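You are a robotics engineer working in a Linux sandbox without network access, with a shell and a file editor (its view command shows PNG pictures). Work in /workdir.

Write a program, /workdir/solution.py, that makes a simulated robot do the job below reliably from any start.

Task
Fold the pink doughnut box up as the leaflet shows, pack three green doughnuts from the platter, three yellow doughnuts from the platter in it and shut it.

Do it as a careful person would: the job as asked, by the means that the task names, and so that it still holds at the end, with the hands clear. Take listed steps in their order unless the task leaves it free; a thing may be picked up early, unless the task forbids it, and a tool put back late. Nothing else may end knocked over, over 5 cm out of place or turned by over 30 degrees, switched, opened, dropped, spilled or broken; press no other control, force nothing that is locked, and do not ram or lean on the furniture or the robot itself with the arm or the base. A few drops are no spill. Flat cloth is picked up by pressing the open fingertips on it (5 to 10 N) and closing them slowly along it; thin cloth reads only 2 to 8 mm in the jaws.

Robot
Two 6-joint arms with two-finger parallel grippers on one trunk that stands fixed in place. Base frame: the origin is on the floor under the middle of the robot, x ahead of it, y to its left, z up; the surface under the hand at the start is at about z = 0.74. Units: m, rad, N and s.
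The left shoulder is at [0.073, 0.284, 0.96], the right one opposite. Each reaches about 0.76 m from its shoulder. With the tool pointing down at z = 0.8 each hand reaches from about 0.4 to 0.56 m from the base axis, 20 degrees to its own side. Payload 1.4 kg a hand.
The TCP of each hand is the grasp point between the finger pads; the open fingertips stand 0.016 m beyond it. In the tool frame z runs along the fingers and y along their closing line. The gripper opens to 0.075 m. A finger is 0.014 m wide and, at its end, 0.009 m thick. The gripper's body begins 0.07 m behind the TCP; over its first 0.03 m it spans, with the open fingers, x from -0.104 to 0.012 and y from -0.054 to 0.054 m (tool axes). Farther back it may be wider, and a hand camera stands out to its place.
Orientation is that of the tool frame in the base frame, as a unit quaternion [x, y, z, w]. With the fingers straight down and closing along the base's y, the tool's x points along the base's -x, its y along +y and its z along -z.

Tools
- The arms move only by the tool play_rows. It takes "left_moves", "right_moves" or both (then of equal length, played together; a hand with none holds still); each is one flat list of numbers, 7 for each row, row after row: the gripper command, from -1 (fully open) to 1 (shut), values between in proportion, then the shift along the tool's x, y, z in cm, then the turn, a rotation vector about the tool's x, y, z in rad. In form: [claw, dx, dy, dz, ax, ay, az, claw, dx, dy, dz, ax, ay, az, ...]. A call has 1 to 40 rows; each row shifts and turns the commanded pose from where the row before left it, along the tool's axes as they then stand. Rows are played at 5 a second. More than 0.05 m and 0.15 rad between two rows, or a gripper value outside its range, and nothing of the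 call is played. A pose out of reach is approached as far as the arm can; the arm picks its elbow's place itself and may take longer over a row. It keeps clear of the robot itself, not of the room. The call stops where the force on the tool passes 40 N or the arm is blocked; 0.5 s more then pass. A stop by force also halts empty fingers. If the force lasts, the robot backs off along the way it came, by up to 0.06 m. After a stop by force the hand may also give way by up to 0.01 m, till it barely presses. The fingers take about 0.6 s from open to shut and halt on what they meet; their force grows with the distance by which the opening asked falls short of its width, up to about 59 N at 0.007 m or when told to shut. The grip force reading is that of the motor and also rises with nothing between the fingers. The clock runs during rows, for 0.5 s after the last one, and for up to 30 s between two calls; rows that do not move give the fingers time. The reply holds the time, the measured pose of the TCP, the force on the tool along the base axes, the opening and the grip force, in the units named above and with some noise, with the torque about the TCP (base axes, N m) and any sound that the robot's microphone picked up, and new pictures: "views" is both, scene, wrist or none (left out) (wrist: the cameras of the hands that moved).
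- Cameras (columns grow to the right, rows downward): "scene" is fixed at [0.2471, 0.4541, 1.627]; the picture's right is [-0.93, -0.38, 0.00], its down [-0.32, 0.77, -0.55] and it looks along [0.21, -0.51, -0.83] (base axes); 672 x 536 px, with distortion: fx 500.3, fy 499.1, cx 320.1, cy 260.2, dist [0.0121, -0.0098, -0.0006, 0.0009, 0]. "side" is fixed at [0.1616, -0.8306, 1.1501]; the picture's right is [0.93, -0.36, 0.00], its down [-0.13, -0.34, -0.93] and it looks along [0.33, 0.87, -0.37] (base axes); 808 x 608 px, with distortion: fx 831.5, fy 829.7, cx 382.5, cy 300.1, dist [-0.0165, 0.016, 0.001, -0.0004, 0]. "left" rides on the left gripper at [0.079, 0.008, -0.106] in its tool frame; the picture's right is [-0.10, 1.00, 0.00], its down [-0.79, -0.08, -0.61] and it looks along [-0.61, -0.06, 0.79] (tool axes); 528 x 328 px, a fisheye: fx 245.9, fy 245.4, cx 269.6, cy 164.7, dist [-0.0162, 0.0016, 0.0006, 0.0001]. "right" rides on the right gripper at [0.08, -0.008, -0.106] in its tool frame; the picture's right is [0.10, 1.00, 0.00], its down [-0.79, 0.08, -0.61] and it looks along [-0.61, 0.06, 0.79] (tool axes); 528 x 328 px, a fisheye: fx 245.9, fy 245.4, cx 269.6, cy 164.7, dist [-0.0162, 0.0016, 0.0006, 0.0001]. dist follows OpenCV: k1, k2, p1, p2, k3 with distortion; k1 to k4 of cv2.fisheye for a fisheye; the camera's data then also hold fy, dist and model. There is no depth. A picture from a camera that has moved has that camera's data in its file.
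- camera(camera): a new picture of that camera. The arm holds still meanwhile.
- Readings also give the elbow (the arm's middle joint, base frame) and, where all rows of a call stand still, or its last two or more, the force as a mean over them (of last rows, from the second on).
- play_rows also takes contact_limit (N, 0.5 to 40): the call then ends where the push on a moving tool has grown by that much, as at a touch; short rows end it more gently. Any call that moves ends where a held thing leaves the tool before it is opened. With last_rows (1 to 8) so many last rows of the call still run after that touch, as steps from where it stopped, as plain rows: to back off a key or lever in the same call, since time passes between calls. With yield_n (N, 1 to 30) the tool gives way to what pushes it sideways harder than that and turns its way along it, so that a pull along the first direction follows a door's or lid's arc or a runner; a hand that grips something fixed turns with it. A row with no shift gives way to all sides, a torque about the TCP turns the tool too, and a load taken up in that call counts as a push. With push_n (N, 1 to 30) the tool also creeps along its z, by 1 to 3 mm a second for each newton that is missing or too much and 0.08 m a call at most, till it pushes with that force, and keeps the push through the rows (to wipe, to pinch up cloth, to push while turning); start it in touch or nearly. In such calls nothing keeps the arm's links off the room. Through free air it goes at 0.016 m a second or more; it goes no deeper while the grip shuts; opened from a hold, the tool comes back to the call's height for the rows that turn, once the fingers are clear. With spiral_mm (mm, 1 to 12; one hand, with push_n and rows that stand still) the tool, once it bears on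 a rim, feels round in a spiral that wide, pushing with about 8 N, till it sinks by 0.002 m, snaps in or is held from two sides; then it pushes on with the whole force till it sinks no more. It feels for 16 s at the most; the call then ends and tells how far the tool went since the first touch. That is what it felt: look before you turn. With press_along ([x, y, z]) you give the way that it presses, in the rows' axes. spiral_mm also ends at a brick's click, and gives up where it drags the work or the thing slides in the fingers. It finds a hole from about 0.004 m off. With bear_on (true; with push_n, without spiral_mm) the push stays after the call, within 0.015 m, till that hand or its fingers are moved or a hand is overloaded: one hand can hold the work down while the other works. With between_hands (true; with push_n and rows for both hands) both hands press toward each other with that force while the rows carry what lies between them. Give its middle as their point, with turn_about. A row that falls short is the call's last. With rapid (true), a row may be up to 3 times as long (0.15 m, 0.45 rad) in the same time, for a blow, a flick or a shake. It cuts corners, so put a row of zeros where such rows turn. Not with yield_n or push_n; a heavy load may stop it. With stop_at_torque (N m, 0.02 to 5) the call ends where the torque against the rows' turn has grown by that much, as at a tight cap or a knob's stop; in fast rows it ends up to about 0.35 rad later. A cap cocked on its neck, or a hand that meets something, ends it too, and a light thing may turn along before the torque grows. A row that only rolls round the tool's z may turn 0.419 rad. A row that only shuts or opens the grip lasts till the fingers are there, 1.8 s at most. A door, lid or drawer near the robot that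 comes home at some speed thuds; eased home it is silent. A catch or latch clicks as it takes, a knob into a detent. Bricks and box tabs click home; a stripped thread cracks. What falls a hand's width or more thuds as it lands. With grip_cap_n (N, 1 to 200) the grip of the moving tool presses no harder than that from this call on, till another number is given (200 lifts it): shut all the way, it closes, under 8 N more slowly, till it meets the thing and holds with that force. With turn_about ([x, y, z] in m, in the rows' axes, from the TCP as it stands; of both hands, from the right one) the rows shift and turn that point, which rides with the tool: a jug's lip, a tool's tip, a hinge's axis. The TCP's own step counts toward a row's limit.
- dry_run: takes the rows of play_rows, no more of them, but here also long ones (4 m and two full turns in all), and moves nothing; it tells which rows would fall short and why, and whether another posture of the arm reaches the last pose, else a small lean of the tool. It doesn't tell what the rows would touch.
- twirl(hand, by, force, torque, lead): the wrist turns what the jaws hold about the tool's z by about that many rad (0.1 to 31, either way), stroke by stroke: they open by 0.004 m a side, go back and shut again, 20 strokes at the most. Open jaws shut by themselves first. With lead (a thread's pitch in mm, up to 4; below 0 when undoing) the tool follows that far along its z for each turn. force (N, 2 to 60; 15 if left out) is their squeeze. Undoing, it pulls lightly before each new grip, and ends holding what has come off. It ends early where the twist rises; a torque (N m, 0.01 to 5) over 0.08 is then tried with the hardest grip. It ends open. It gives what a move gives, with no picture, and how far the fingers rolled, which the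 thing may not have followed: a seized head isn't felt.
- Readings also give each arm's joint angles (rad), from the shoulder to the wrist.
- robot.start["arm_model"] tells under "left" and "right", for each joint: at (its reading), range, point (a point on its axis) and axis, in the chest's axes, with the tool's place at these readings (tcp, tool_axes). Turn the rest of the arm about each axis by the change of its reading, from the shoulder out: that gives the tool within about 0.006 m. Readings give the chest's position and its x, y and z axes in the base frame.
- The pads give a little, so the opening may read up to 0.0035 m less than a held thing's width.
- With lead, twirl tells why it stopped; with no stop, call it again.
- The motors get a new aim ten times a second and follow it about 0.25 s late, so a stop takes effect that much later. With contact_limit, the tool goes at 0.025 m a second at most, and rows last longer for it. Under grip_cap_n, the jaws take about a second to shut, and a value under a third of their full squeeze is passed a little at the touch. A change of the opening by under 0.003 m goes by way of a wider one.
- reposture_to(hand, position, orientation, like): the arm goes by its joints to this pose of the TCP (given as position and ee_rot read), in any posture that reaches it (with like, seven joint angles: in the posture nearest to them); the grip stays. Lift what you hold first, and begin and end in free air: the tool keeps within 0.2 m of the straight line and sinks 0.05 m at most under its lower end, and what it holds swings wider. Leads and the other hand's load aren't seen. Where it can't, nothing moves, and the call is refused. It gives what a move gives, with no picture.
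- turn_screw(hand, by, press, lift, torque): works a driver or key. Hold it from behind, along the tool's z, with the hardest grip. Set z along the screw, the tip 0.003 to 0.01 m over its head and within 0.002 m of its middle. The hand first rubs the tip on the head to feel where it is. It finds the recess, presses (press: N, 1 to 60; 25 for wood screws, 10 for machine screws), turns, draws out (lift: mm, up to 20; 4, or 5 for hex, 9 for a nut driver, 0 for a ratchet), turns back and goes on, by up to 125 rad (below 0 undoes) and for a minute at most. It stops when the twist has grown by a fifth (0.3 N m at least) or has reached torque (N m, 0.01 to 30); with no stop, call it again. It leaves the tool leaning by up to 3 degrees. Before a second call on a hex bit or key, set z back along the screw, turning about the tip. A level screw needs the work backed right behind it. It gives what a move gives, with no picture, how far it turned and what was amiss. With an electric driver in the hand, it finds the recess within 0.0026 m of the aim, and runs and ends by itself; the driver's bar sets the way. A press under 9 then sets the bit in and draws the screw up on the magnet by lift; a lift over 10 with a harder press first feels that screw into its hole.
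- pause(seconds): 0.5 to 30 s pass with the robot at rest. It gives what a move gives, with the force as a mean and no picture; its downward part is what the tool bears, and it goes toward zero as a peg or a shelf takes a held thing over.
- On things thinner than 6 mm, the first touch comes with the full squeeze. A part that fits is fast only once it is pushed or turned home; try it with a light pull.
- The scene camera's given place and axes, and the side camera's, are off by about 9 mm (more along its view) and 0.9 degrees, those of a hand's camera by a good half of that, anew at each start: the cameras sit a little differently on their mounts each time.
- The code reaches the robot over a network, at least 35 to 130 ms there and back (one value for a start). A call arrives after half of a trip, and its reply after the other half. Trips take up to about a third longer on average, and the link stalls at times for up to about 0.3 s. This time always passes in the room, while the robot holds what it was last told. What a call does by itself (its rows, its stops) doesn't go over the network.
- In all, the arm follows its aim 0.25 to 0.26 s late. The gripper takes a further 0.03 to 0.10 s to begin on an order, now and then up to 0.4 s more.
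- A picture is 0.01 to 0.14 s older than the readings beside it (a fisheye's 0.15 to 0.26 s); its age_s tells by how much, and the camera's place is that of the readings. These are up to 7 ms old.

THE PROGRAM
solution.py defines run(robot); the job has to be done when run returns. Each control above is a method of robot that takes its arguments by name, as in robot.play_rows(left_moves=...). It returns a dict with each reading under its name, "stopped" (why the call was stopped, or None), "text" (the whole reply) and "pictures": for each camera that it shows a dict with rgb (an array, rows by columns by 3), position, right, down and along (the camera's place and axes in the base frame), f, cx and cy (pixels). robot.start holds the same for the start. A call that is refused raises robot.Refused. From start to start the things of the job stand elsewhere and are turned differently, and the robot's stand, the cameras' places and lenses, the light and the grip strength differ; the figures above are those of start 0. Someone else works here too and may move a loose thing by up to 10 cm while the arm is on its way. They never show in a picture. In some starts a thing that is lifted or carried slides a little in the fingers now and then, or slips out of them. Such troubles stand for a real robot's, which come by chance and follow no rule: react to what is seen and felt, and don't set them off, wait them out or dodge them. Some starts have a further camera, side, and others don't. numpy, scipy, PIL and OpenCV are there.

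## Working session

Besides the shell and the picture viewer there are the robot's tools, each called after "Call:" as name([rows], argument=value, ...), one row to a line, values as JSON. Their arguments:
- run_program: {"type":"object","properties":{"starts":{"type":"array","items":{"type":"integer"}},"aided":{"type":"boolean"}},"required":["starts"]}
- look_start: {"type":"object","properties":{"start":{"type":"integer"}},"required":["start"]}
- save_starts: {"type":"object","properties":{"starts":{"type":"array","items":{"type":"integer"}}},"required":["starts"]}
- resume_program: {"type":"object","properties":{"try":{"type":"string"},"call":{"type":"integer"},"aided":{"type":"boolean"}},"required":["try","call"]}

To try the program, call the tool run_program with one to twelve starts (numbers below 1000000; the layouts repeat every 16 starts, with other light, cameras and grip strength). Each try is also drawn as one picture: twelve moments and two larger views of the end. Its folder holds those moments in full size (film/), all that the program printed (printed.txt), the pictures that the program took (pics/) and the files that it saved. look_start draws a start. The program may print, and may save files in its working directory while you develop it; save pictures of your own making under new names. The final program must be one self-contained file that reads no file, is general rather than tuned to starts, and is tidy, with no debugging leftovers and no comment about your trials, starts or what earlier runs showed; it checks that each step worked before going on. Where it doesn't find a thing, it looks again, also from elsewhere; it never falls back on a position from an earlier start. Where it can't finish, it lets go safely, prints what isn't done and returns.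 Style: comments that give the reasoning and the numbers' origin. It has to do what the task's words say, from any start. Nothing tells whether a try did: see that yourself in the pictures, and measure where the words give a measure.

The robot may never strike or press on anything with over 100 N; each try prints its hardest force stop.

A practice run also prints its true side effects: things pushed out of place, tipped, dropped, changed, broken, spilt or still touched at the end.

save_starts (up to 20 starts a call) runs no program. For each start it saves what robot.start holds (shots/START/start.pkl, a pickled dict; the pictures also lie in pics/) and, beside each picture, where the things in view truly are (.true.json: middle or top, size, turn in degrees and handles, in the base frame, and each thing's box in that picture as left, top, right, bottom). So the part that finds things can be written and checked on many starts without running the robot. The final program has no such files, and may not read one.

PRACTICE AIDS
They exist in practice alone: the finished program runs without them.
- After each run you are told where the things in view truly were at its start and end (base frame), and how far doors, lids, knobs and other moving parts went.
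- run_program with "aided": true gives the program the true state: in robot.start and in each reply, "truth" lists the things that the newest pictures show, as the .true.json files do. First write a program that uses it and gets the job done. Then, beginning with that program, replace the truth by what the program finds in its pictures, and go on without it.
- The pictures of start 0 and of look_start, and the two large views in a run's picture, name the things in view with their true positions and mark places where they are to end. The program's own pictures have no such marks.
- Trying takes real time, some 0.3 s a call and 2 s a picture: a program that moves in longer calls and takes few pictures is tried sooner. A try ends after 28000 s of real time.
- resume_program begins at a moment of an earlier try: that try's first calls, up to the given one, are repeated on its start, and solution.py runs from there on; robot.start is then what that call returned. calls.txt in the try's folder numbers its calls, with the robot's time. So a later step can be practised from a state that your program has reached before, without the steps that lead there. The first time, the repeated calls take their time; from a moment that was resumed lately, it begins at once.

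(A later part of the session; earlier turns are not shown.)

```bash
cd /workdir && cat src/h_tray.py
```

```text
# ----------------------------------------------------------------------------- ears and walls

def pin(rig, arm, spot, lean, yaw, towards, push=(0, 0, 0)):
    """Hold the bottom down at that spot with the shut fingers and 13 N. Returns the steps that lift them again."""
    def plan():
        box = rig.box
        R, p = hand_down(box.yaw + yaw, lean, box.yaw + towards), apply(box.T, (*spot, CARD + 0.001 + 0.009 * sin(lean)))
        return [Step(placed(p + 0.09 * UP, R), 0), Step(placed(p + 0.006 * UP, R))] + [
            Step(placed(p, R), None, force, p) for force in (-6 * UP, -9 * UP, box.T[:3, :3] @ push - 13 * UP)]

    rig.approach(arm, plan()[0])
    steps = plan()
    rig.move(arm, steps[1:])
    return steps[2::-1]


def behind_front(box, x, y, z, lean, push=0.0):
    """The right hand's shut fingers, leaning in over the platter, with their tips' leading edge at that point of the box."""
    R = hand_down(box.yaw, lean, box.yaw + 90)
    return Step(placed(apply(box.T, (x, y, z)), R, (0, 0.0085, 0.015)), 0, push * box.T[:3, 1])


def brace(rig, x):
    """Set the right hand's fingers against the front wall, so that the box can't slide or spin that way.
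    Returns the steps that take them away."""
    rig.approach(rig.right, behind_front(rig.box, x, -0.11, 0.09, 35))
    rig.move(rig.right, [behind_front(rig.box, x, y, 0.042, 35) for y in (-0.095, -0.0835)])
    return [behind_front(rig.box, x, -0.1, 0.045, 35), behind_front(rig.box, x, -0.15, 0.11, 35)]


def twist_steps(box, name, side, top, lean, sink=0.0):
    """Grip an ear from above and turn it about its upright crease, while its side leans by `lean`.
    The hand presses down and inwards, so that the table's friction keeps the box from turning along."""
    panel = PANELS[name]
    sx, sy = np.sign(panel.hinge[0]), panel.out[1]
    start, stands, rest = max(-8, box.angle[name]), box.angle[panel.parent], kept(top) + 4

    def step(angle, lean, ask, force=0.0, lift=0.0, inside=0.055):
        frame = box.copy(angles={name: angle, panel.parent: lean}).frames()[name]
        p = apply(frame, (sx * (0.132 + lift - sink), sy * 0.117, CARD / 2))
        y, z = side * frame[:3, 2], -sx * frame[:3, 0]
        return Step(placed(p, np.array([np.cross(y, z), y, z]).T), ask, -force * UP, apply(box.T, (sx * 0.106, sy * (0.079 - inside), 0)))

    wide = 0.035 + 0.05 * sin(start - box.angle[name])
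    take = [step(start, stands, wide, lift=0.058), step(start, stands, wide), step(start, stands, 0)]
    turn = [step(start, lean, 0, 4)] + [step(a, lean, 0, 8) for a in np.linspace(start, top, max(3, int((top - start) / 6.3)))]
    away = [step(rest + (top - rest) * f, lean, 0, 2.4 + 4 * f, inside=0.055 * f * f) for f in np.linspace(1, 0, 10)[1:]]
    away += [step(rest, stands, 0), step(rest, stands, 0.025), step(rest, stands, 0.025, lift=0.063)]
    return take, turn, away


def twist(rig, name, top, prop=None):
    """`prop` is where along the front wall the right hand braces the box meanwhile."""
    arm = rig.left

    def plan(side, **more):
        return twist_steps(rig.box, name, side, top, lean, **more)

    # A side that leans outwards presses its ear's foot on the blank less, and suits the wrist on the far side.
    for lean in (88,) if "back" in name else (79, 82, 85) if "far" in name else (83,):
        side, margin = arm.choose((1, -1), lambda side: plan(side)[0][1:2] + plan(side)[1][::-5][::-1])
        if margin > 0.06:
            break
    if margin < -0.005:
        raise Failed(f"the {name} is out of reach")
    rig.approach(arm, plan(side)[0][0])
    take, _, _ = plan(side)
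    box = rig.box
    free = None if prop is None else brace(rig, prop)
    rig.box = box
    if rig.move(arm, take, rest=3) and arm.holds_card():
        _, turn, away = plan(side, sink=(inv(take[-1].T) @ arm.pose())[2, 3])
        rig.withdraw(arm, away, rig.move(arm, turn, pace=0.02, rest=24))
        rig.box.angle[name] = kept(top)
    else:
        rig.let_go(arm)
    rig.look(arm, {name: (-30, 100)})
    if free:
        rig.move(rig.right, free)


def tilt_steps(box, side, top):
    """Take the tray by its near front ear and rock it forwards, so that the table bends the front wall up."""
    c, near = Crease(box, "front wall", 0, side), Crease(box, "near side")
    p, foot = apply(box.T, (-0.075, -0.079, 0.0265)), c.point(0, -CARD / 2)
    under = p - UP * (p[2] - foot[2])

    def step(angle, ask, force=0.0, moment=0.0, lift=0.0):
        T = turn_about(foot, c.axis, -np.radians(angle)) @ placed(p + lift * UP, c.hand(0))
        return Step(T, ask, -force * UP, under + c.out * moment / max(force, 1))

    take = [step(0, 0.04, lift=0.061), step(0, 0.04), step(0, 0)]
    rock = [step(a, 0, 7, 0.47 * min(1, a / YIELD)) for a in np.linspace(0, top, 2 + int(top / 4))]
    away = [step(a, 0, 3.5, 0.47 * np.interp(a, (kept(top), top), (0.1, 0.6))) for a in np.linspace(top, 0, 8)[1:]]
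    # A side rests anywhere within some 10 degrees: leave this one upright.
    upright = turn_about(near.origin, near.axis, np.radians(9)) @ take[-1].T
    away += [step(0, 0, lift=0.002), Step(upright, 0, -4 * UP, p), Step(upright, 0, -4 * UP, p), Step(upright, 0.025),
             step(0, 0.025, lift=0.061)]
    return take, rock, away


def tilt(rig, top=55):
    arm = rig.left
    side = pick(arm, (1, -1), lambda side: tilt_steps(rig.box, side, top)[1][::7])
    rig.approach(arm, tilt_steps(rig.box, side, top)[0][0])
    take, rock, away = tilt_steps(rig.box, side, top)
    if rig.move(arm, take, rest=3) and arm.holds_card():
        rig.withdraw(arm, away, rig.move(arm, rock, pace=0.02, rest=15))
        rig.box.angle["front wall"] = kept(top)
    else:
        rig.let_go(arm)
    rig.look(arm, {"front wall": (0, 45)})


def roll_steps(c, pitch):
    """One finger pushes the front wall upright, its flap on over the ears, which are the fulcrum, and down inside."""
    def step(p, roll, width, inward=0.0, down=0.0, back=0.0):
        T = placed(p, c.hand(roll), (0, -c.side * (width / 2 + 0.0045), 0.0115))  # by the middle of the inner finger's end
        return Step(pitched(T, p, pitch) @ pose((0, 0, -back)), width, -inward * c.out - down * c.up, p)

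    def wall(angle, width, push=0.0, off=0.0, back=0.0):
        roll = np.interp(angle, (45, 85), (-22, -10))
        p = c.turned(angle, 0.101, -CARD / 2) + (0.005 + off - 0.009 * sin(22 + roll)) * c.out - 0.007 * c.up
        return step(p, roll, width, push, 0.3 * push, back)

    steps = [wall(c.angle, 0, off=0.012, back=0.06), wall(c.angle, 0, off=0.012)]
    steps += [wall(a, 0 if a < 72 else 0.06, np.interp(a, (c.angle, 60, 90), (0, 4, 4.2))) for a in np.linspace(c.angle, 90, 12)]
    # The finger's end is round, 6 mm in radius. It slips unless its force stays within 20 degrees of the flap's normal.
    for a in np.linspace(0, 91, 14):
        p = c.point(np.interp(a, (60, 90), (-0.002, 0.003)) - 0.045 * sin(a) + 0.0062 * cos(a), 0.049 + 0.045 * cos(a) + 0.0062 * sin(a))
        way, force = a + np.interp(a, (60, 75), (8, 18)), 8.9 * np.interp(a, (0, 25, 70, 90), (0.5, 1, 1.05, 1.1))
        steps.append(step(p, np.interp(a, (0, 90), (-10, -20)), 0.06, force * cos(way), force * sin(way)))
    # Then the jaws close, with the outer finger outside the wall, as the inner one presses the flap down.
    for a in np.linspace(8, 66, 9):
        run = 0.039 * cos(a) + 0.0062 * sin(a)
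        p = c.point(np.interp(a, (8, 30, 60, 85), (-0.006, -0.004, -0.004, -0.007)) - run, 0.0485 - 0.039 * sin(a) + 0.0062 * cos(a))
        roll = np.interp(a, (8, 55), (-20, 0))
        width = (0.0085 + run) / cos(roll) - 0.0045 + np.interp(a, (8, 25), (0.004, -0.0005))
        steps.append(step(p, roll, width, np.interp(a, (8, 30, 60), (-3, -2, 3)), np.interp(a, (8, 20, 40, 85), (11, 12, 9, 3))))
        if abs(width - steps[-2].width) < 0.0032:
            steps[-1].width = steps[-2].width
    return steps


def latch_steps(c, pitch, width):
    """Squeeze the doubled wall to that width and drag its inner half down, so that the tabs go into their slots."""
    def step(width, z, down=0.0):
        T = pitched(c.by_outer(c.point(0.0005, z), 0, width), c.point(0, z), pitch)
        return Step(T, width, -2 * c.out - down * c.up, c.point(0, 0.03))

    return ([step(0.024, 0.012), step(0.024, 0.023), step(width, 0.023)],
            [step(width, 0.023, 10), step(width, 0.016, 16), step(width, 0.008, 18)],
            [step(0.026, 0.014), step(0.026, 0.11)])


def roll(rig):
    arm = rig.right

    def plan(option):
        return roll_steps(Crease(rig.box, "front wall", 0, option[0]), option[1])

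    side, pitch = option = pick(arm, [(side, pitch) for side in (1, -1) for pitch in (0, 10, -10)], lambda option: plan(option)[1::7])
    free = pin(rig, rig.left, (0, 0.05), 35, -90, -90, push=(0, -3, 0))
    try:
        rig.approach(arm, plan(option)[0])
        steps, c, clicks = plan(option), Crease(rig.box, "front wall", 0, side), rig.clicks
        # The pauses let the arm, which trails its rows, and the creases catch up.
        done = all(rig.move(arm, steps[a:b], rest=1) for a, b in ((0, 14), (14, 21), (21, 25), (25, 28), (28, 30)))
        if done:
            rig.move(arm, steps[30:], rest=1)  # may end early, as the flap gives way between the jaws
        for width in (0.009, 0.008, 0.0065):
            grip, push, away = latch_steps(c, pitch, width)
            done = done and rig.clicks < clicks + 2 and rig.move(arm, grip, rest=5) and rig.move(arm, push, rest=5)
        rig.withdraw(arm, away)
    finally:
        rig.move(rig.left, free)
    rig.box.angle.update({"front wall": 90, "wall top": 80, "inner wall": 100})


def seat(rig):
    """Press on the doubled wall, so that both tabs go right home."""
    def plan():
        R, p = hand_down(rig.box.yaw, 10, rig.box.yaw + 90), apply(rig.box.T, (0, -0.079, 0.0525))
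        return [Step(placed(p + 0.05 * UP, R), 0), Step(placed(p + 0.005 * UP, R)), Step(placed(p, R), None, -12 * UP, p)]

    rig.approach(rig.right, plan()[0])
    steps = plan()
    rig.move(rig.right, steps[1:], rest=5)
    rig.withdraw(rig.right, steps[1::-1])


# ----------------------------------------------------------------------------- back wall and lid

def lift_steps(box, top):
    """Take the lid by its standing flap and swing it up, keeping it taut: the crease farthest from the hand yields."""
    def step(angle, ask, force=0.0, pull=0.0, lift=0.0):
        c = Crease(box.copy(angles={"back wall": angle}), "lid flap", 0.03)
        T = turn_about(c.origin, c.axis, np.radians(-3 * angle / top)) @ placed(c.point(0, 0.018 + lift), c.hand(0))
        return Step(T, ask, force * c.up + pull * c.out, c.origin)

    start, rest = box.angle["back wall"], kept(top)
    return ([step(start, 0.04, lift=0.06), step(start, 0.04), step(start, 0)],
            [step(a, 0, 2.1 * min(1, (a - start) / YIELD), 5) for a in np.linspace(start, top, 10)],
            [step(rest + 8, 0, 1, 3), step(rest, 0), step(rest, 0.04), step(rest, 0.04, lift=0.06)])


def lift_back(rig):
    arm = rig.left
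    rig.approach(arm, lift_steps(rig.box, 52)[0][0])
    take, swing, away = lift_steps(rig.box, 52)
    if rig.move(arm, take, rest=3) and arm.holds_card():
        rig.withdraw(arm, away, rig.move(arm, swing, rest=20))
        rig.box.angle["back wall"] = 17
    else:
        rig.let_go(arm)
    rig.look(arm, {"back wall": (0, 35)}, drift=0.003)


def shove(box, wall, lid, depth, moment=0.0, off=0.0, lift=0.0):
    """The shut fingers' flank, set upright, pushes level against the lid's end from behind; the tips are `depth` below it."""
    end = Crease(box.copy(angles={"back wall": wall, "lid": lid}), "lid flap").point(0.0015, -0.0015)
    y = box.T[:3, 1]
    T = placed(end + (lift - depth) * UP + off * y, Crease(box, "back wall").hand(-22), (0, -0.009, 0.015))
    return Step(T, 0, -moment / (end[2] - box.z) * y, end)


def raise_back(rig):
    """Push the back wall upright and hold it there; it then keeps about half of that."""
    arm, box, start = rig.left, rig.box, rig.box.angle["back wall"]
    rig.goto(arm, shove(box, start, 0, 0.026, off=0.02, lift=0.09))
    steps = [shove(box, start, 0, 0.026, off=0.02)]
    steps += [shove(box, a, 0, np.interp(a, (16, 60), (0.026, 0.018)), np.interp(a, (start, start + 30), (0, 0.42)))
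              for a in np.linspace(start, 90, 12)]
    done = rig.move(arm, steps + [shove(box, 90, 10, 0.018, 0.4)], rest=25)
    away = [shove(box, a, 0, 0.018, np.interp(a, (55, 90), (0, 0.15))) for a in (85, 70, 55, 45)]
    rig.withdraw(arm, away + [shove(box, 45, 0, 0.018, lift=0.09)], done)
    rig.box.angle["back wall"] = 45
    rig.look(arm, {"back wall": (0, 65)}, drift=0.004)


def on_lid(box, lid, moment, drag=0.0, lift=0.0):
    """The shut fingers' tips push on the lid well short of its end, where they can't buckle it, with the back wall upright."""
    c = Crease(box.copy(angles={"back wall": 90, "lid": lid}), "lid flap")
    short = np.interp(lid, (0, 35), (0.022, 0.036))
    p = c.point(-short, -0.0015)
    T = placed(p + lift * UP, Crease(box, "back wall").hand(-22), (0, np.interp(lid, (63, 73), (-0.008, 0.008)), 0.0155))
    return Step(T, 0, moment / (0.152 - short) * (c.up - drag * c.out), p)


def shut(rig):
    """The left hand brings back wall and lid over while the right one holds the box, then tucks the flap in behind the wall."""
    left, right = rig.left, rig.right
    free = brace(rig, 0)
    box, start = rig.box, rig.box.angle["back wall"]
    rig.goto(left, shove(box, start - 5, 0, 0.03, off=0.02, lift=0.1))
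    upright = [shove(box, start - 5, 0, 0.03, off=0.02)]
    upright += [shove(box, a, 0, 0.022, np.interp(a, (start, 90), (0, 0.2))) for a in np.linspace(start, 90, 5)]
    over = [on_lid(box, a, np.interp(a, (0, 14), (0.15, 0.42)), 0.5 * (a < 42)) for a in range(4, 69, 4)]
    strokes = ((left, upright, 1), (left, over[:5], 1), (left, over[5:10], 1), (left, over[10:14], 1),
               (right, [behind_front(box, 0, y, z, 45) for y, z in ((-0.1, 0.045), (-0.105, 0.08))], 0),
               (left, over[14:], 10),
               (right, [behind_front(box, 0, -0.075, 0.078, 45, 1), behind_front(box, 0, -0.064, 0.076, 45, 3)], 3),
               (left, [on_lid(box, a, 0.42) for a in (72, 76, 80)], 3),
               (right, [behind_front(box, 0, y, z, 45) for y, z in ((-0.09, 0.08), (-0.16, 0.12))], 0),
               (left, [on_lid(box, 85, 0.42), on_lid(box, 90, 0.5), on_lid(box, 90, 1.1, -0.2)], 50))
    if all(rig.move(arm, steps, rest=rest) for arm, steps, rest in strokes):
        rig.move(left, [on_lid(box, 90, 0.5), on_lid(box, 90, 0), on_lid(box, 90, 0, lift=0.01)])
        rig.withdraw(left, [on_lid(box, 90, 0, lift=0.14)])
    else:
        rig.move(right, free[1:])
        rig.let_go(left)
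    rig.box.angle.update({"back wall": 90, "lid": 90})
```

```bash
cd /workdir && cat src/i_pack.py src/j_job.py src/z_run.py dev/dbg.py
```

```text
# ----------------------------------------------------------------------------- packing
# Two rows of three, clear of the wings and the flap that come down along the walls. The corners come first:
# they are the hardest to get the fingers into.

SLOTS = [(0.065, 0.035), (-0.065, 0.035), (0.065, -0.031), (-0.065, -0.031), (0, 0.035), (0, -0.031)]
WANTED = {"green": 3, "yellow": 3}
GRIP = (0, 0, 0.009)  # of the tool, at a doughnut's middle: the pads then hold it at its widest


def packed(rig):
    """The doughnuts that lie inside the walls."""
    return [d for d in rig.doughnuts if (np.abs(apply(inv(rig.box.T), d.place)[:2]) < (0.09, 0.062)).all()]


def missing(rig, among):
    return {colour: count - sum(d.colour == colour for d in among) for colour, count in WANTED.items()}


def survey(rig):
    """Look for the doughnuts to the right of the box, and farther afield till all are found."""
    def attempt(k):
        arm, x, y = spots[k]
        rig.park(rig.left if arm is rig.right else rig.right)
        rig.goto(arm, rig.lookout(arm, np.array([x, y, 0]), 60 if arm is rig.right else -60, 0.21), picture=True)
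        rig.see_doughnuts(rig.view(arm))

    x, y = rig.box.place[:2]
    u, v = (x - 0.02, y - 0.34) if rig.room.rim is None else rig.room.rim.mean(0)[:2]
    spots = [(rig.right, u, v + shift) for shift in (-0.06, 0.05, 0.16, -0.17)] + [(rig.left, x, y + shift) for shift in (0, -0.1, 0.1)]
    until(lambda: max(missing(rig, rig.doughnuts).values()) <= 0, attempt, len(spots), "not all doughnuts were found")


def holds(rig, arm, place, width, pitch, others):
    """The best way to stand round a doughnut at that place with the hand so pitched: (clearance, orientation) or None."""
    hand, ways = hand_points(width), []
    for yaw in range(-180, 180, 15):
        R = hand_down(yaw, pitch, yaw)
        points = apply(placed(place, R, GRIP), hand)
        low = points[points[:, 2] < place[2] + 0.004]
        gaps = [rig.box.clearance(points[points[:, 2] > place[2]]).min(), np.linalg.norm(low[:, None] - rig.room.rim, axis=-1).min()]
        ways.append((min(gaps + [d.clearance(points).min() for d in others]), R))
    for clearance, R in sorted(ways, key=lambda way: -way[0])[:14]:
        if arm.margin([Step(placed(place + lift * UP, R, GRIP)) for lift in (0, 0.075)]) > 0.04:
            return clearance, R
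    return None


def free_slot(rig, others):
    """The first slot that is not taken, shifted a little away from doughnuts that crowd it."""
    grid = np.stack(np.meshgrid(np.linspace(-0.07, 0.07, 71), np.linspace(-0.034, 0.042, 39), [MIDDLE]), -1).reshape(-1, 3)
    room = np.min([np.linalg.norm(apply(rig.box.T, grid) - d.place, axis=1) for d in others] + [np.ones(len(grid))], axis=0)
    for allowed in (0.012, 1):
        for slot in SLOTS:
            off = np.linalg.norm(grid[:, :2] - slot, axis=1) + 10 * np.maximum(0, 0.06 - room)
            if off.min() < allowed and room[off.argmin()] > 0.055:
                return grid[off.argmin()]
    return None


def pack_one(rig):
    inside = packed(rig)
    lacking = missing(rig, inside)
    loose = [d for d in rig.doughnuts if d not in inside and lacking[d.colour] > 0]
    slot = free_slot(rig, inside)
    if slot is None:
        # One lies across two slots: put that right first.
        loose = [max(inside, key=lambda d: np.linalg.norm(apply(inv(rig.box.T), d.place)[:2] - SLOTS, axis=1).min())]
        slot = free_slot(rig, [d for d in inside if d not in loose])
    # The hand must lean alike at both ends, or the doughnut would be set down askew.
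    plans = []
    for arm in (rig.right, rig.left):
        for pitch in (0, 10, 20, 30):
            there = holds(rig, arm, apply(rig.box.T, slot), 0.064, pitch, [d for d in inside if d not in loose])
            for d in sorted(loose, key=lambda d: -np.linalg.norm(d.place - arm.points[0])) if there else ():
                here = holds(rig, arm, d.place, 0.07, pitch, [other for other in rig.doughnuts if other is not d])
                if here:
                    plans.append((min(here[0], there[0], 0.004) - pitch * 1e-5, arm, d, here[1], there[1]))
                    if here[0] > 0.002:
                        break
        if plans and max(plan[0] for plan in plans) > -0.002:
            break
    if not plans:
        raise Failed("a doughnut is out of reach")
    _, arm, doughnut, here, there = max(plans, key=lambda plan: plan[0])
    rig.park(rig.left if arm is rig.right else rig.right)

    def step(place, R, lift, width=None):
        return Step(placed(place + lift * UP, R, GRIP), width)

    rig.goto(arm, step(doughnut.place, here, 0.075, 0.07), picture=True)
    rig.see_doughnuts(rig.view(arm))
    near = [d for d in rig.doughnuts if d.colour == doughnut.colour and np.linalg.norm(d.place - doughnut.place) < 0.015]
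    if not near:
        raise Again
    place = near[0].place
    # 6 N hold it without denting it.
    done = rig.move(arm, [step(place, here, 0.03)], pace=0.02) and rig.move(arm, [step(place, here, 0)], pace=0.008, rest=1)
    done = done and rig.move(arm, [step(place, here, 0, 0)], rest=6, grip_cap_n=6) and arm.width > 0.04
    rig.doughnuts.remove(near[0])
    done = done and rig.move(arm, [step(place, here, 0.075)], pace=0.02)
    done = done and rig.goto(arm, step(apply(rig.box.T, slot), there, 0.075, 0), picture=True) and arm.width > 0.04
    if done:
        rig.look(arm)
        place = apply(rig.box.T, slot)
        rig.move(arm, [step(place, there, 0.06), step(place, there, 0.025)]) and rig.move(arm, [step(place, there, -0.001)], pace=0.006, rest=1)
    T = arm.pose()
    rig.move(arm, [Step(T, 0.064)], rest=3, grip_cap_n=200)
    rig.move(arm, [Step(pose((0, 0, max(0.0, rig.box.z + 0.1 - T[2, 3]))) @ T)], pace=0.015, picture=True)
    rig.see_doughnuts(rig.view(arm))


def pack(rig):
    def attempt(_):
        survey(rig)
        if not done():
            pack_one(rig)

    def done():
        return max(missing(rig, packed(rig)).values()) <= 0

    until(done, attempt, 16, "not all doughnuts are in the box")


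# ----------------------------------------------------------------------------- the job
# The left arm does most of the folding. Its wrist and the robot's body leave each stroke only a narrow range of places,
# so the box is moved between them; the table's edge, the leaflet and the platter shift those places.

def prepare(rig):
    for _ in range(3):
        views = rig.calibrate()
        if views:
            break
    else:
        raise Failed("the flat box was not found")
    rig.room = Room(views, rig.box)
    survey(rig)
    middle = np.median([d.place for d in rig.doughnuts], axis=0)
    rig.room.add_platter(sorted(rig.doughnuts, key=lambda d: np.linalg.norm(d.place - middle))[:6])
    rig.park(rig.right)


def stand_up(rig, name, top, least, station=None, **more):
    """Fold a flap that lies flat, till it stands by itself at `least` degrees or more."""
    def attempt(k):
        if station is not None:
            carry(rig, station, 0.022)
        else:
            # The outer finger needs the table under it, and the hand must keep clear of the robot's body.
            finger = Crease(rig.box, name).point(0.069, 0)[0]
            dx = min(max(rig.room.front, 0.227) + 0.005 - finger, rig.room.back - rig.box.edge_points()[:, 0].max())
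            shift = np.maximum((dx, 0.08 - rig.box.place[1], 0), 0)  # farther right, the left arm can't pinch it
            if shift.max() > 0.012:
                return slide(rig, shift)
        if rig.box.angle[name] < 15:
            pinch(rig, name, k)
        else:
            fold(rig, name, top, **more)

    until(lambda: rig.box.angle[name] >= least, attempt, 16, f"the {name} does not stand")


def turn_in(rig, name, least, station, **more):
    def attempt(k):
        carry(rig, station)
        twist(rig, name, 146 + 2 * k, **more)

    until(lambda: rig.box.angle[name] >= least, attempt, 5, f"the {name} is not turned in")


def stations(room):
    """Where the box lies for each kind of stroke."""
    # The flat front reaches 0.19 m towards the platter, the half raised one 0.15 m.
    y, close = max(0.28, room.platter_y + 0.215), max(0.17, room.platter_y + 0.115)
    roll_y = max(0.19, room.platter_y + 0.14)
    near = min(max(0.405, room.front + 0.125), room.back - 0.15)  # a near ear is pressed on the table 0.106 m from the middle
    return {"side": (min(0.405, room.back - 0.165), y, 0),
            "near front ear": (near, y, 0), "far front ear": (0.365, y + 0.01, 0),
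            "tilt": (0.365, y + 0.01, 0) if room.front < 0.275 else (room.front + 0.09, 0.32, 0),
            "roll": (0.37 - 1.5 * (roll_y - 0.19), roll_y, 0),
            "near back ear": (near, close, 0), "far back ear": (min(near, 0.405), close, 0),
            "near wing": (max(0.405, room.front + 0.18), close, 0), "far wing": (0.38, 0.25, 0),
            "lid": (0.37, max(0.14, room.platter_y + 0.11), 0)}


def fold_sides(rig):
    at = stations(rig.room)
    # The near one first: later the wrist would hit the far one.
    stand_up(rig, "near side", 152, 83, via=at["side"], to=at["side"])
    stand_up(rig, "far side", 152, 83, at["side"], via=at["side"], to=at["near front ear"])


def fold_front_ears(rig):
    for name in ("near front ear", "far front ear"):
        turn_in(rig, name, 72, stations(rig.room)[name])


def lift_front(rig):
    def attempt(_):
        carry(rig, stations(rig.room)["tilt"])
        tilt(rig)

    until(lambda: rig.box.angle["front wall"] > 18, attempt, 4, "the front wall is not raised")


def roll_front(rig):
    def attempt(_):
        carry(rig, stations(rig.room)["roll"], by="far side")
        roll(rig)
        rig.locked |= {"near side", "far side", "near front ear", "far front ear", "front wall", "wall top", "inner wall"}
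        rig.box.angle.update(dict.fromkeys(["near side", "far side", "near front ear", "far front ear"], 90))
        rig.park(rig.left)
        seat(rig)
        rig.park(rig.right)

    clicks = rig.clicks
    until(lambda: rig.clicks >= clicks + 2, attempt, 1, "the front wall's tabs have not clicked home")


def fold_back_ears(rig):
    for name, prop in (("near back ear", 0.03), ("far back ear", -0.03)):
        turn_in(rig, name, 78, stations(rig.room)[name], prop=prop)
    rig.park(rig.right)


def crease_lid(rig):
    """Wings and flap can only be got at while the lid lies flat. Left at about 82 and 76 degrees, they still
    find their way in, and then press on the walls hard enough to keep the lid shut."""
    at = stations(rig.room)
    stand_up(rig, "near wing", 140, 75, at["near wing"])
    stand_up(rig, "far wing", 140, 75, at["far wing"])
    stand_up(rig, "lid flap", 130, 69, at["far wing"], along=-0.02)


def fold_back(rig):
    def attempt(_):
        carry(rig, stations(rig.room)["lid"], 0.02)
        rig.goto(rig.left, lift_steps(rig.box, 52)[0][0])
        free = pin(rig, rig.right, (-0.04, 0), 28, 0, 90)
        try:
            if rig.box.angle["back wall"] < 12:
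                lift_back(rig)
            if rig.box.angle["back wall"] >= 12:
                raise_back(rig)
        finally:
            rig.move(rig.right, free)

    until(lambda: rig.box.angle["back wall"] > 33, attempt, 4, "the back wall is not raised")


def shut_lid(rig):
    def attempt(_):
        shut(rig)
        rig.park(rig.right)
        rig.take(rig.robot.pause(seconds=8))
        rig.look(rig.left, {"lid": (30, 95)})

    until(lambda: rig.box.angle["lid"] > 86, attempt, 1, "the lid does not stay shut")


STEPS = (("finding the box and the doughnuts", prepare), ("folding the sides up", fold_sides),
         ("turning the front ears in", fold_front_ears), ("raising the front wall", lift_front),
         ("rolling the front wall over the ears", roll_front), ("turning the back ears in", fold_back_ears),
         ("creasing the lid's wings and flap", crease_lid), ("raising the back wall", fold_back),
         ("packing the doughnuts", pack), ("shutting the lid", shut_lid))


def run(robot):
    rig = Rig(robot)
    for k, (_, step) in enumerate(STEPS):
        try:
            step(rig)
        except (Failed, robot.Refused) as trouble:
            print(f"Stopped: {trouble}. Not done: {', '.join(name for name, _ in STEPS[k:])}.")
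            for arm in (rig.left, rig.right):
                if arm.tips()[2] < TABLE + 0.08:
                    rig.let_go(arm)
            break
    else:
        print("The box is folded, holds three green and three yellow doughnuts, and is shut.")
    rig.park(rig.right)
    rig.park(rig.left)


# ===== development layer =====
import pickle,os,time,traceback
np.set_printoptions(precision=3,suppress=True,linewidth=170)
NAMES={'left side':'near side','right side':'far side','left front ear':'near front ear','right front ear':'far front ear','left back ear':'near back ear','right back ear':'far back ear','left lid wing':'near wing','right lid wing':'far wing'}
FRONT=[.285,.205,.205,.195,.235,.23,.23,.2,.255,.19,.25,.19,.19,.205,.24,.315];BACK=[.69,.59,.59,.59,.66,.62,.575,.59,.63,.585,.65,.57,.59,.59,.61,.70]
OVERRIDE=True;DUMP=True;PEEK=set()
def start_no(): return int(os.getcwd().split('start')[-1])
def ini(n): return ''.join(w[0] for w in n.split()) if n!='lid' else 'lid'
def mm(v): return str((np.array(v)*1e3).round().astype(int).tolist()).replace(' ','')
def say(*a):
    with open('log.txt','a') as f: print(*a,file=f)
def truth(reply):
    out={}
    for t in reply.get('truth',[]):
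        n=t['name'].replace('pink doughnut box ','');n=NAMES.get(n,n)
        if 'now' in t: out[n]=t['now']
        if n=='pink doughnut box': out['box']=np.r_[t['centre'][:2],np.radians(t['yaw'])]
        if n in('green doughnut','yellow doughnut'): out.setdefault('nuts',[]).append((n[0],np.array(t['centre']),t['tilt']))
    return out
def force(a):
    T,points,axes=a.chain(a.q);doubt=np.array([0.5,1.2,1.2,0.08,0.08,0.07]);J=np.cross(axes,apply(T,(0,0,0.015))-points)
    return np.linalg.lstsq(J/doubt[:,None],(a.q-a.command)*STIFFNESS/doubt,rcond=None)[0]
def news(g,t):
    o=''
    for k,v in t.items():
        if k not in('box','nuts') and abs(v-g.last.get(k,0))>1.5: o+=f' {ini(k)}={v:.0f}';g.last[k]=v
    return o
def log(g,tag,a):
    B=inv(g.box.T);T=B@a.pose();D=B@a.pose(a.aim);tip=apply(T,(0,0,0.015));t=truth(g.reply)
    o=f"    {g.robot.n} {tag} {a.hand[0]}{mm(tip)} e{mm(tip-apply(D,(0,0,0.015)))} F{mm(B[:3,:3]@force(a)/1e3)} w{a.width*1e3:.1f}"
    if 'box' in t and hasattr(g,'bias'): o+=f" box{mm(t['box']+g.bias-g.box.place)}"
    say(o+news(g,t))
class Spy:
    def __init__(s,robot,n=0): s.r=robot;s.n=n;s.start=robot.start;s.Refused=robot.Refused;s.clock=0
    def __getattr__(s,k):
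        f=getattr(s.r,k)
        def call(**kw):
            try: r=f(**kw)
            except s.Refused as e: say('  REFUSED',s.n,k,str(e)[:150]);raise
            s.n+=1;s.clock=r.get('clock',s.clock)
            for l in r['text'].split('\n'):
                if l and not l.startswith(('stops so','clock','left_','right_','chest','head','left joints allow','right joints allow','camera','picture','taken')): say('  TXT',s.n,l[:95].replace('the force on the tool passed its limit at','').replace('(the readings are from after','').replace('the commanded pose is now',''))
            return r
        return call
G=globals();STACK=[]
_follow=follow
def follow(view,box,loose,ranges,drift):
    g=G['RIG'];b,sh,d=_follow(view,box,loose,ranges,drift);t=truth(g.reply);o='';bad=False
    if DUMP: pickle.dump(dict(pic=dict(g.reply['pictures'][view.arm.hand],rgb=cv2.imencode('.png',view.rgb)[1]),T=view.T,place=box.place,z=box.z,angle=box.angle,loose=loose,ranges=ranges,drift=drift,truth=t,bias=getattr(g,'bias',0),hand=view.arm.hand,width=view.width,mount=view.arm.mount),open(f'look{g.robot.n:03d}.pkl','wb'))
    if 'box' in t and hasattr(g,'bias'):
        e=b.place-t['box']-g.bias
        if np.linalg.norm(e[:2])>0.006 or abs(e[2])>0.025: o+=' off'+mm(e)
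        if OVERRIDE and (np.linalg.norm(e[:2])>0.013 or abs(e[2])>0.06): b.place=t['box']+g.bias;bad=True
    for n in b.angle:
        if n in t and n not in g.locked and (abs(b.angle[n]-t[n])>(2.5 if n in ranges else 6)):
            o+=f' {ini(n)}{b.angle[n]:.0f}/{t[n]:.0f}'
            if OVERRIDE and abs(b.angle[n]-t[n])>(6 if n in ranges else 25): b.angle[n]=t[n];bad=True
    if o or sh<0.6 or any(d[n]>3 for n in ranges): say(f'    look {g.robot.n} {sh:.2f}'+o+''.join(f' d{ini(n)}={d[n]:.0f}' for n in ranges if d[n]>2)+(' OVERRIDE' if bad else ''))
    g.seen=getattr(g,'seen','')+news(g,t)
    return b,sh,d
def traced(name):
    f=G[name]
    def call(g,*a,**k):
        STACK.append(name);n=g.robot.n;g.seen='';o=''
        try: return f(g,*a,**k)
        except Exception as e: o=' '+type(e).__name__;raise
        finally:
            STACK.pop();who=[x for x in a if isinstance(x,str)];seen=g.seen;g.seen=''
            if g.robot.n>n: say(f"  {n} {name} {' '.join(f'{ini(x)}>{g.box.angle[x]:.0f}' for x in who)}{o} at{mm(g.box.place)}{seen}")
    G[name]=call
for _n in('pinch','fold','slide','carry','twist','tilt','roll','seat','lift_back','raise_back','shut','pack_one'): traced(_n)
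_move=Rig.move
def move(g,arm,steps,pace=0.012,**k):
    peek=bool(STACK) and STACK[-1] in PEEK and 'truth' in g.robot.start
    ok=_move(g,arm,steps,pace,**dict(k,picture=True) if peek and k.get('rest',0)>0 else k)
    if peek and k.get('rest',0)>0 or not ok: log(g,STACK[-1] if STACK else '',arm)
    return ok
Rig.move=move
_holds=Arm.holds_card
def holds_card(a):
    if not _holds(a): say(f'    no card w{a.width*1e3:.1f}')
    return _holds(a)
Arm.holds_card=holds_card
_see=Rig.see_doughnuts
def see(g,view,*a):
    _see(g,view,*a);t=truth(g.reply).get('nuts',[]);B=inv(g.box.T)
    if DUMP: pickle.dump(dict(pic=dict(g.reply['pictures'][view.arm.hand],rgb=cv2.imencode('.png',view.rgb)[1]),T=view.T,z=g.box.z,truth=t),open(f'nuts{g.robot.n:03d}.pkl','wb'))
    tb=truth(g.reply).get('box')
    say(f'    nuts {g.robot.n} {len(g.doughnuts)} in',*[d.colour[0]+mm(apply(B,d.place)[:2]) for d in packed(g)],'true',*[] if tb is None else [c+mm(p)+(f't{k}' if k>3 else '') for c,p,k in[(c,apply(inv(on_table(*tb,0.74)),p),k) for c,p,k in t] if abs(p[1])<0.08])
Rig.see_doughnuts=see
_room=Room.__init__
def room(s,views,box):
    g=G['RIG'];t=truth(g.robot.start);n=start_no()%16
    if DUMP: pickle.dump(dict(views=[dict(rgb=cv2.imencode('.png',v.rgb)[1],T=v.T,focal=v.focal,centre=v.centre,dist=v.dist,width=v.width,mount=v.arm.mount) for v in views],place=box.place,z=box.z),open('room.pkl','wb'))
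    t=truth(g.reply) or t
    try: _room(s,views,box)
    except Failed: s.front=s.back=0;s.rim=None
    say(f'  room {s.front:.3f}/{FRONT[n]} {s.back:.3f}/{BACK[n]} misfits',g.misfits.round(1),f'z{box.z:.4f}')
Room.__init__=room
_sight=Rig.sight
def sight(g,view):
    ok=_sight(g,view);t=truth(g.reply)
    if 'box' in t: g.bias=g.box.place-t['box']
    return ok
Rig.sight=sight
def save(g,k):
    plain=lambda o:dict(o.__dict__)
    pickle.dump(dict(n=g.robot.n,left=plain(g.left),right=plain(g.right),box=plain(g.box),room=plain(g.room),nuts=[plain(d) for d in g.doughnuts],rest={k:v for k,v in g.__dict__.items() if k not in('left','right','box','room','doughnuts','robot','reply','sightings','all')}),open(f'state{k}.pkl','wb'))
def make(cls,d): o=cls.__new__(cls);o.__dict__.update(d);return o
def restore(robot,run,k):
    d=pickle.load(open(f'/workdir/runs/{run}/state{k}.pkl','rb'));g=make(Rig,d['rest']);g.robot=Spy(robot,d['n']);g.reply=dict(robot.start,pictures={})
    g.left,g.right,g.box,g.room,g.doughnuts=make(Arm,d['left']),make(Arm,d['right']),make(Box,d['box']),make(Room,d['room']),[make(Doughnut,x) for x in d['nuts']]
    if robot.start.get('left_joint angles'): g.left.read(robot.start);g.right.read(robot.start)
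    return g
def drive(robot,first=0,last=99,run=None):
    if run is None: g=Rig(Spy(robot));g.last={}
    else:
        g=restore(robot,run,first-1);t={}
        for a in(g.left,g.right): a.adrift=True;g.resync(a)
        for cam in('scene','right','left'): t.update(truth(g.robot.camera(camera=cam)))
        if 'box' in t: g.box.place=t['box']+g.bias
        g.box.angle.update({n:t[n] for n in g.box.angle if n in t and n not in g.locked});say('state',mm(g.box.place),{ini(n):round(t[n]) for n in g.box.angle if abs(t.get(n,0))>2})
    G['RIG']=g
    for k,(name,step) in list(enumerate(STEPS))[first:last+1]:
        try: step(g)
        except Exception as e:
            say('FAILED',k,name,repr(e),'' if isinstance(e,Failed) else traceback.format_exc()[-600:]);print('FAILED',k,repr(e));return g
        save(g,k);say(f'DONE {k} {step.__name__} call {g.robot.n} t{g.robot.clock:.0f} cpu{time.process_time():.0f}')
    g.park(g.right);g.park(g.left);print('ALL DONE');return g
```

```bash
cd /workdir && ls runs | tail -12; sed -n '/DONE 3/,$p' runs/078_start110/log.txt | cut -c1-170 | head -70
```

```text
077_start105
077_start108
077_start110
077_start98
078_start101
078_start103
078_start105
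078_start108
078_start110
078_start98
079_start108
080_start110
DONE 3 lift_front call 68 t271 cpu44
    look 69 0.81 off[2,9,-5] fw34/28
    look 72 0.84 off[-4,8,6] fw32/25
  68 carry  at[366,191,-5] fs=89 fw=25
    76 roll r[0,-110,86] e[-1,10,0] F[0,-2,2] w59.1 box[3,-4,-13] iw=6 wt=8 fw=90 nfe=90 ffe=90 ns=86
    77 roll r[-1,-84,68] e[-2,3,-8] F[0,-4,6] w59.1 box[3,-4,-13] wt=45 iw=13 nfe=93 ffe=93
    78 roll r[0,-78,43] e[0,-5,-15] F[1,1,7] w60.0 box[3,-4,-13] wt=91 ns=89
    79 roll r[1,-87,24] e[0,-16,-17] F[1,3,7] w60.2 box[3,-4,-13] wt=98 iw=43
    80 roll r[-3,-84,12] e[-4,-21,-22] F[1,3,9] w50.5 box[3,-5,-13] iw=59 nfe=91 ffe=90
    81 roll r[-5,-73,8] e[-5,0,-6] F[-1,-2,6] w26.1 box[3,-9,-13] iw=68 wt=91
  TXT 82 stopped in row 9 (right hand): the held thing left the tool;  the meas
    82 roll r[-4,-83,12] e[0,0,0] F[0,0,0] w9.8 box[3,-10,-13] iw=104 wt=76 bw=2
  72 roll  at[368,187,2]
  TXT 88 heard: click, click
  85 seat  at[374,202,17] wt=78 iw=101 bw=-0
DONE 4 roll_front call 90 t334 cpu49
    no card w0.0
    no card w0.0
    no card w0.1
    no card w0.0
    no card w0.0
  90 carry  Failed at[374,198,8] wt=81 iw=98
FAILED 5 turning the back ears in Failed('the box could not be moved to where it is worked on') 
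```

```bash
cd /workdir && cat dev/mock3.py
```

```text
"""offline run against a stand-in robot: catches python errors, checks reach"""
import sys,os,runpy,pickle,json,numpy as np
S=runpy.run_path('/workdir/solution.py');G=S['run'].__globals__;globals().update({k:v for k,v in G.items() if not k.startswith('__')})
n=int(sys.argv[1]);st=pickle.load(open(f'/workdir/shots/{n}/start.pkl','rb'))
things=sum([json.load(open(f'/workdir/shots/{n}/pics/000_{c}.true.json'))['things'] for c in('right','left','scene')],[]);T=truth(dict(truth=things))
class Mock:
    class Refused(Exception): pass
    def __init__(s): s.start=st;s.r=dict(st,text='')
    def play_rows(s,**k):
        for h in('left','right'):
            for r in np.reshape(k.get(h+'_moves',[]),(-1,7)):
                if np.linalg.norm(r[1:4])>5 or np.linalg.norm(r[4:])>0.15 or abs(r[0])>1: print('MOCK bad row',r)
        s.r['clock']+=0.5+0.2*len(k.get('left_moves') or k['right_moves'])/7
        if STACK[-1:]==['seat']: return dict(s.r,text='heard: click, click')
        return dict(s.r)
    def pause(s,**k): return dict(s.r)
def read(self,reply): self.q=getattr(self,'aim',np.array(st[self.hand+'_joint angles'])[JOINTS]).copy();self.width=max(self.asked,0.055 if STACK[-1:]==['pack_one'] else 0.003);self.squeeze=0
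Arm.read=read
def look(g,arm,ranges=(),drift=0):
    for k in ranges:
        if g.box.angle[k]<5: g.box.angle[k]=18
    return True
Rig.look=look
def calibrate(g): g.box=Box(T['box']);g.goto(g.left,Step(placed((0.27,0.3,0.94),hand_down(0)),OPEN));return [1]
Rig.calibrate=calibrate;Rig.view=lambda g,a:a
def room(s,*a): s.front,s.back,s.rim=FRONT[n],BACK[n],None
Room.__init__=room
def see(g,arm):
    if not g.doughnuts: g.doughnuts=[Doughnut({'g':'green','y':'yellow'}[c],np.array(p),1) for c,p in {(c,tuple(p)) for c,p,_ in T['nuts']}];g.all=list(g.doughnuts)
    for d in g.all:
        if d not in g.doughnuts: d.place=apply(arm.pose(),GRIP);d.place[2]=0.755;g.doughnuts.append(d);say('    put',arm.hand,mm(apply(inv(g.box.T),d.place)),'axes',mm(arm.pose()[:3,2]),mm(arm.pose()[:3,0]))
Rig.see_doughnuts=see
_solve=Arm.solve;_along=Arm.rows_along
def along(a,steps,pace):
    r=_along(a,steps,pace);e=gap(a.pose(a.aim),steps[-1].T)
    if e>0.003: say(f'    MISS {STACK} {e*1e3:.0f}')
    return r
Arm.rows_along=along
os.makedirs(f'/tmp/mock_start{n}',exist_ok=True);os.chdir(f'/tmp/mock_start{n}');open('log.txt','w')
S['run'](Mock())
```

```bash
cd /workdir && sed -n '117,125p' runs/078_start108/calls.txt | cut -c1-200; grep -n -B4 -A3 "look 122" runs/078_start108/log.txt | cut -c1-200; sed -n '103,110p' runs/078_start98/calls.txt | cut -c1-200;  grep -n -B4 -A3 "look 108" runs/078_start98/log.txt | cut -c1-200; sed -n '88,100p' runs/078_start110/calls.txt | cut -c1-200; ls runs/078_start108/pics | tail -8
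```

```text
117 396.4 s play_rows
118 398.7 s play_rows
119 401.6 s play_rows
120 405.0 s play_rows
121 405.9 s reposture_to
122 407.5 s play_rows
123 411.2 s play_rows
44-    116 roll r[-2,-77,15] e[-2,1,-10] F[-1,-1,-4] w10.1 box[4,-5,12] iw=108 wt=70 bw=3
45-  TXT 117 stopped in row 7 (right hand): the held thing left the tool;  the meas
46-    117 roll r[-4,-83,7] e[0,0,0] F[0,0,0] w9.8 box[3,-8,-5] iw=102 wt=78 bw=0
47-  106 roll  at[361,191,11]
48:    look 122 0.22 off[-41,192,-731] OVERRIDE
49-  120 seat  Again at[370,212,10]
50-FAILED 4 rolling the front wall over the ears Failed("the front wall's tabs have not clicked home") 
103 378.7 s play_rows
104 381.0 s play_rows
105 383.8 s play_rows
106 387.2 s play_rows
107 388.1 s reposture_to
108 389.7 s play_rows
109 393.8 s play_rows
32-    102 roll r[-2,-76,7] e[0,0,0] F[0,0,0] w25.9 box[3,-8,-8] iw=82 fw=88 wt=79
33-  TXT 103 stopped in row 2 (right hand): the held thing left the tool;  the meas
34-    103 roll r[-3,-76,7] e[0,0,0] F[0,0,0] w27.7 box[2,-9,-8] iw=77 wt=82
35-  93 roll  at[364,192,-4]
36:    look 108 0.20 off[6,-4,3]
37-    look 109 0.57 off[-1,-19,2] OVERRIDE
38-  106 seat  Again at[371,185,-12] iw=43 wt=54 fw=51 nfe=86 ffe=86 ns=88
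39-FAILED 4 rolling the front wall over the ears Failed("the front wall's tabs have not clicked home") 
88 328.0 s play_rows
89 330.3 s play_rows
90 333.7 s play_rows
91 337.5 s play_rows
92 341.9 s play_rows
93 343.7 s play_rows
94 346.0 s play_rows
95 346.0 s camera
96 348.3 s play_rows
97 352.8 s play_rows
98 354.6 s play_rows
99 356.9 s play_rows
100 356.9 s camera
152_right.json
152_right.png
153_right.json
153_right.png
158_right.json
158_right.png
159_right.json
159_right.png
```

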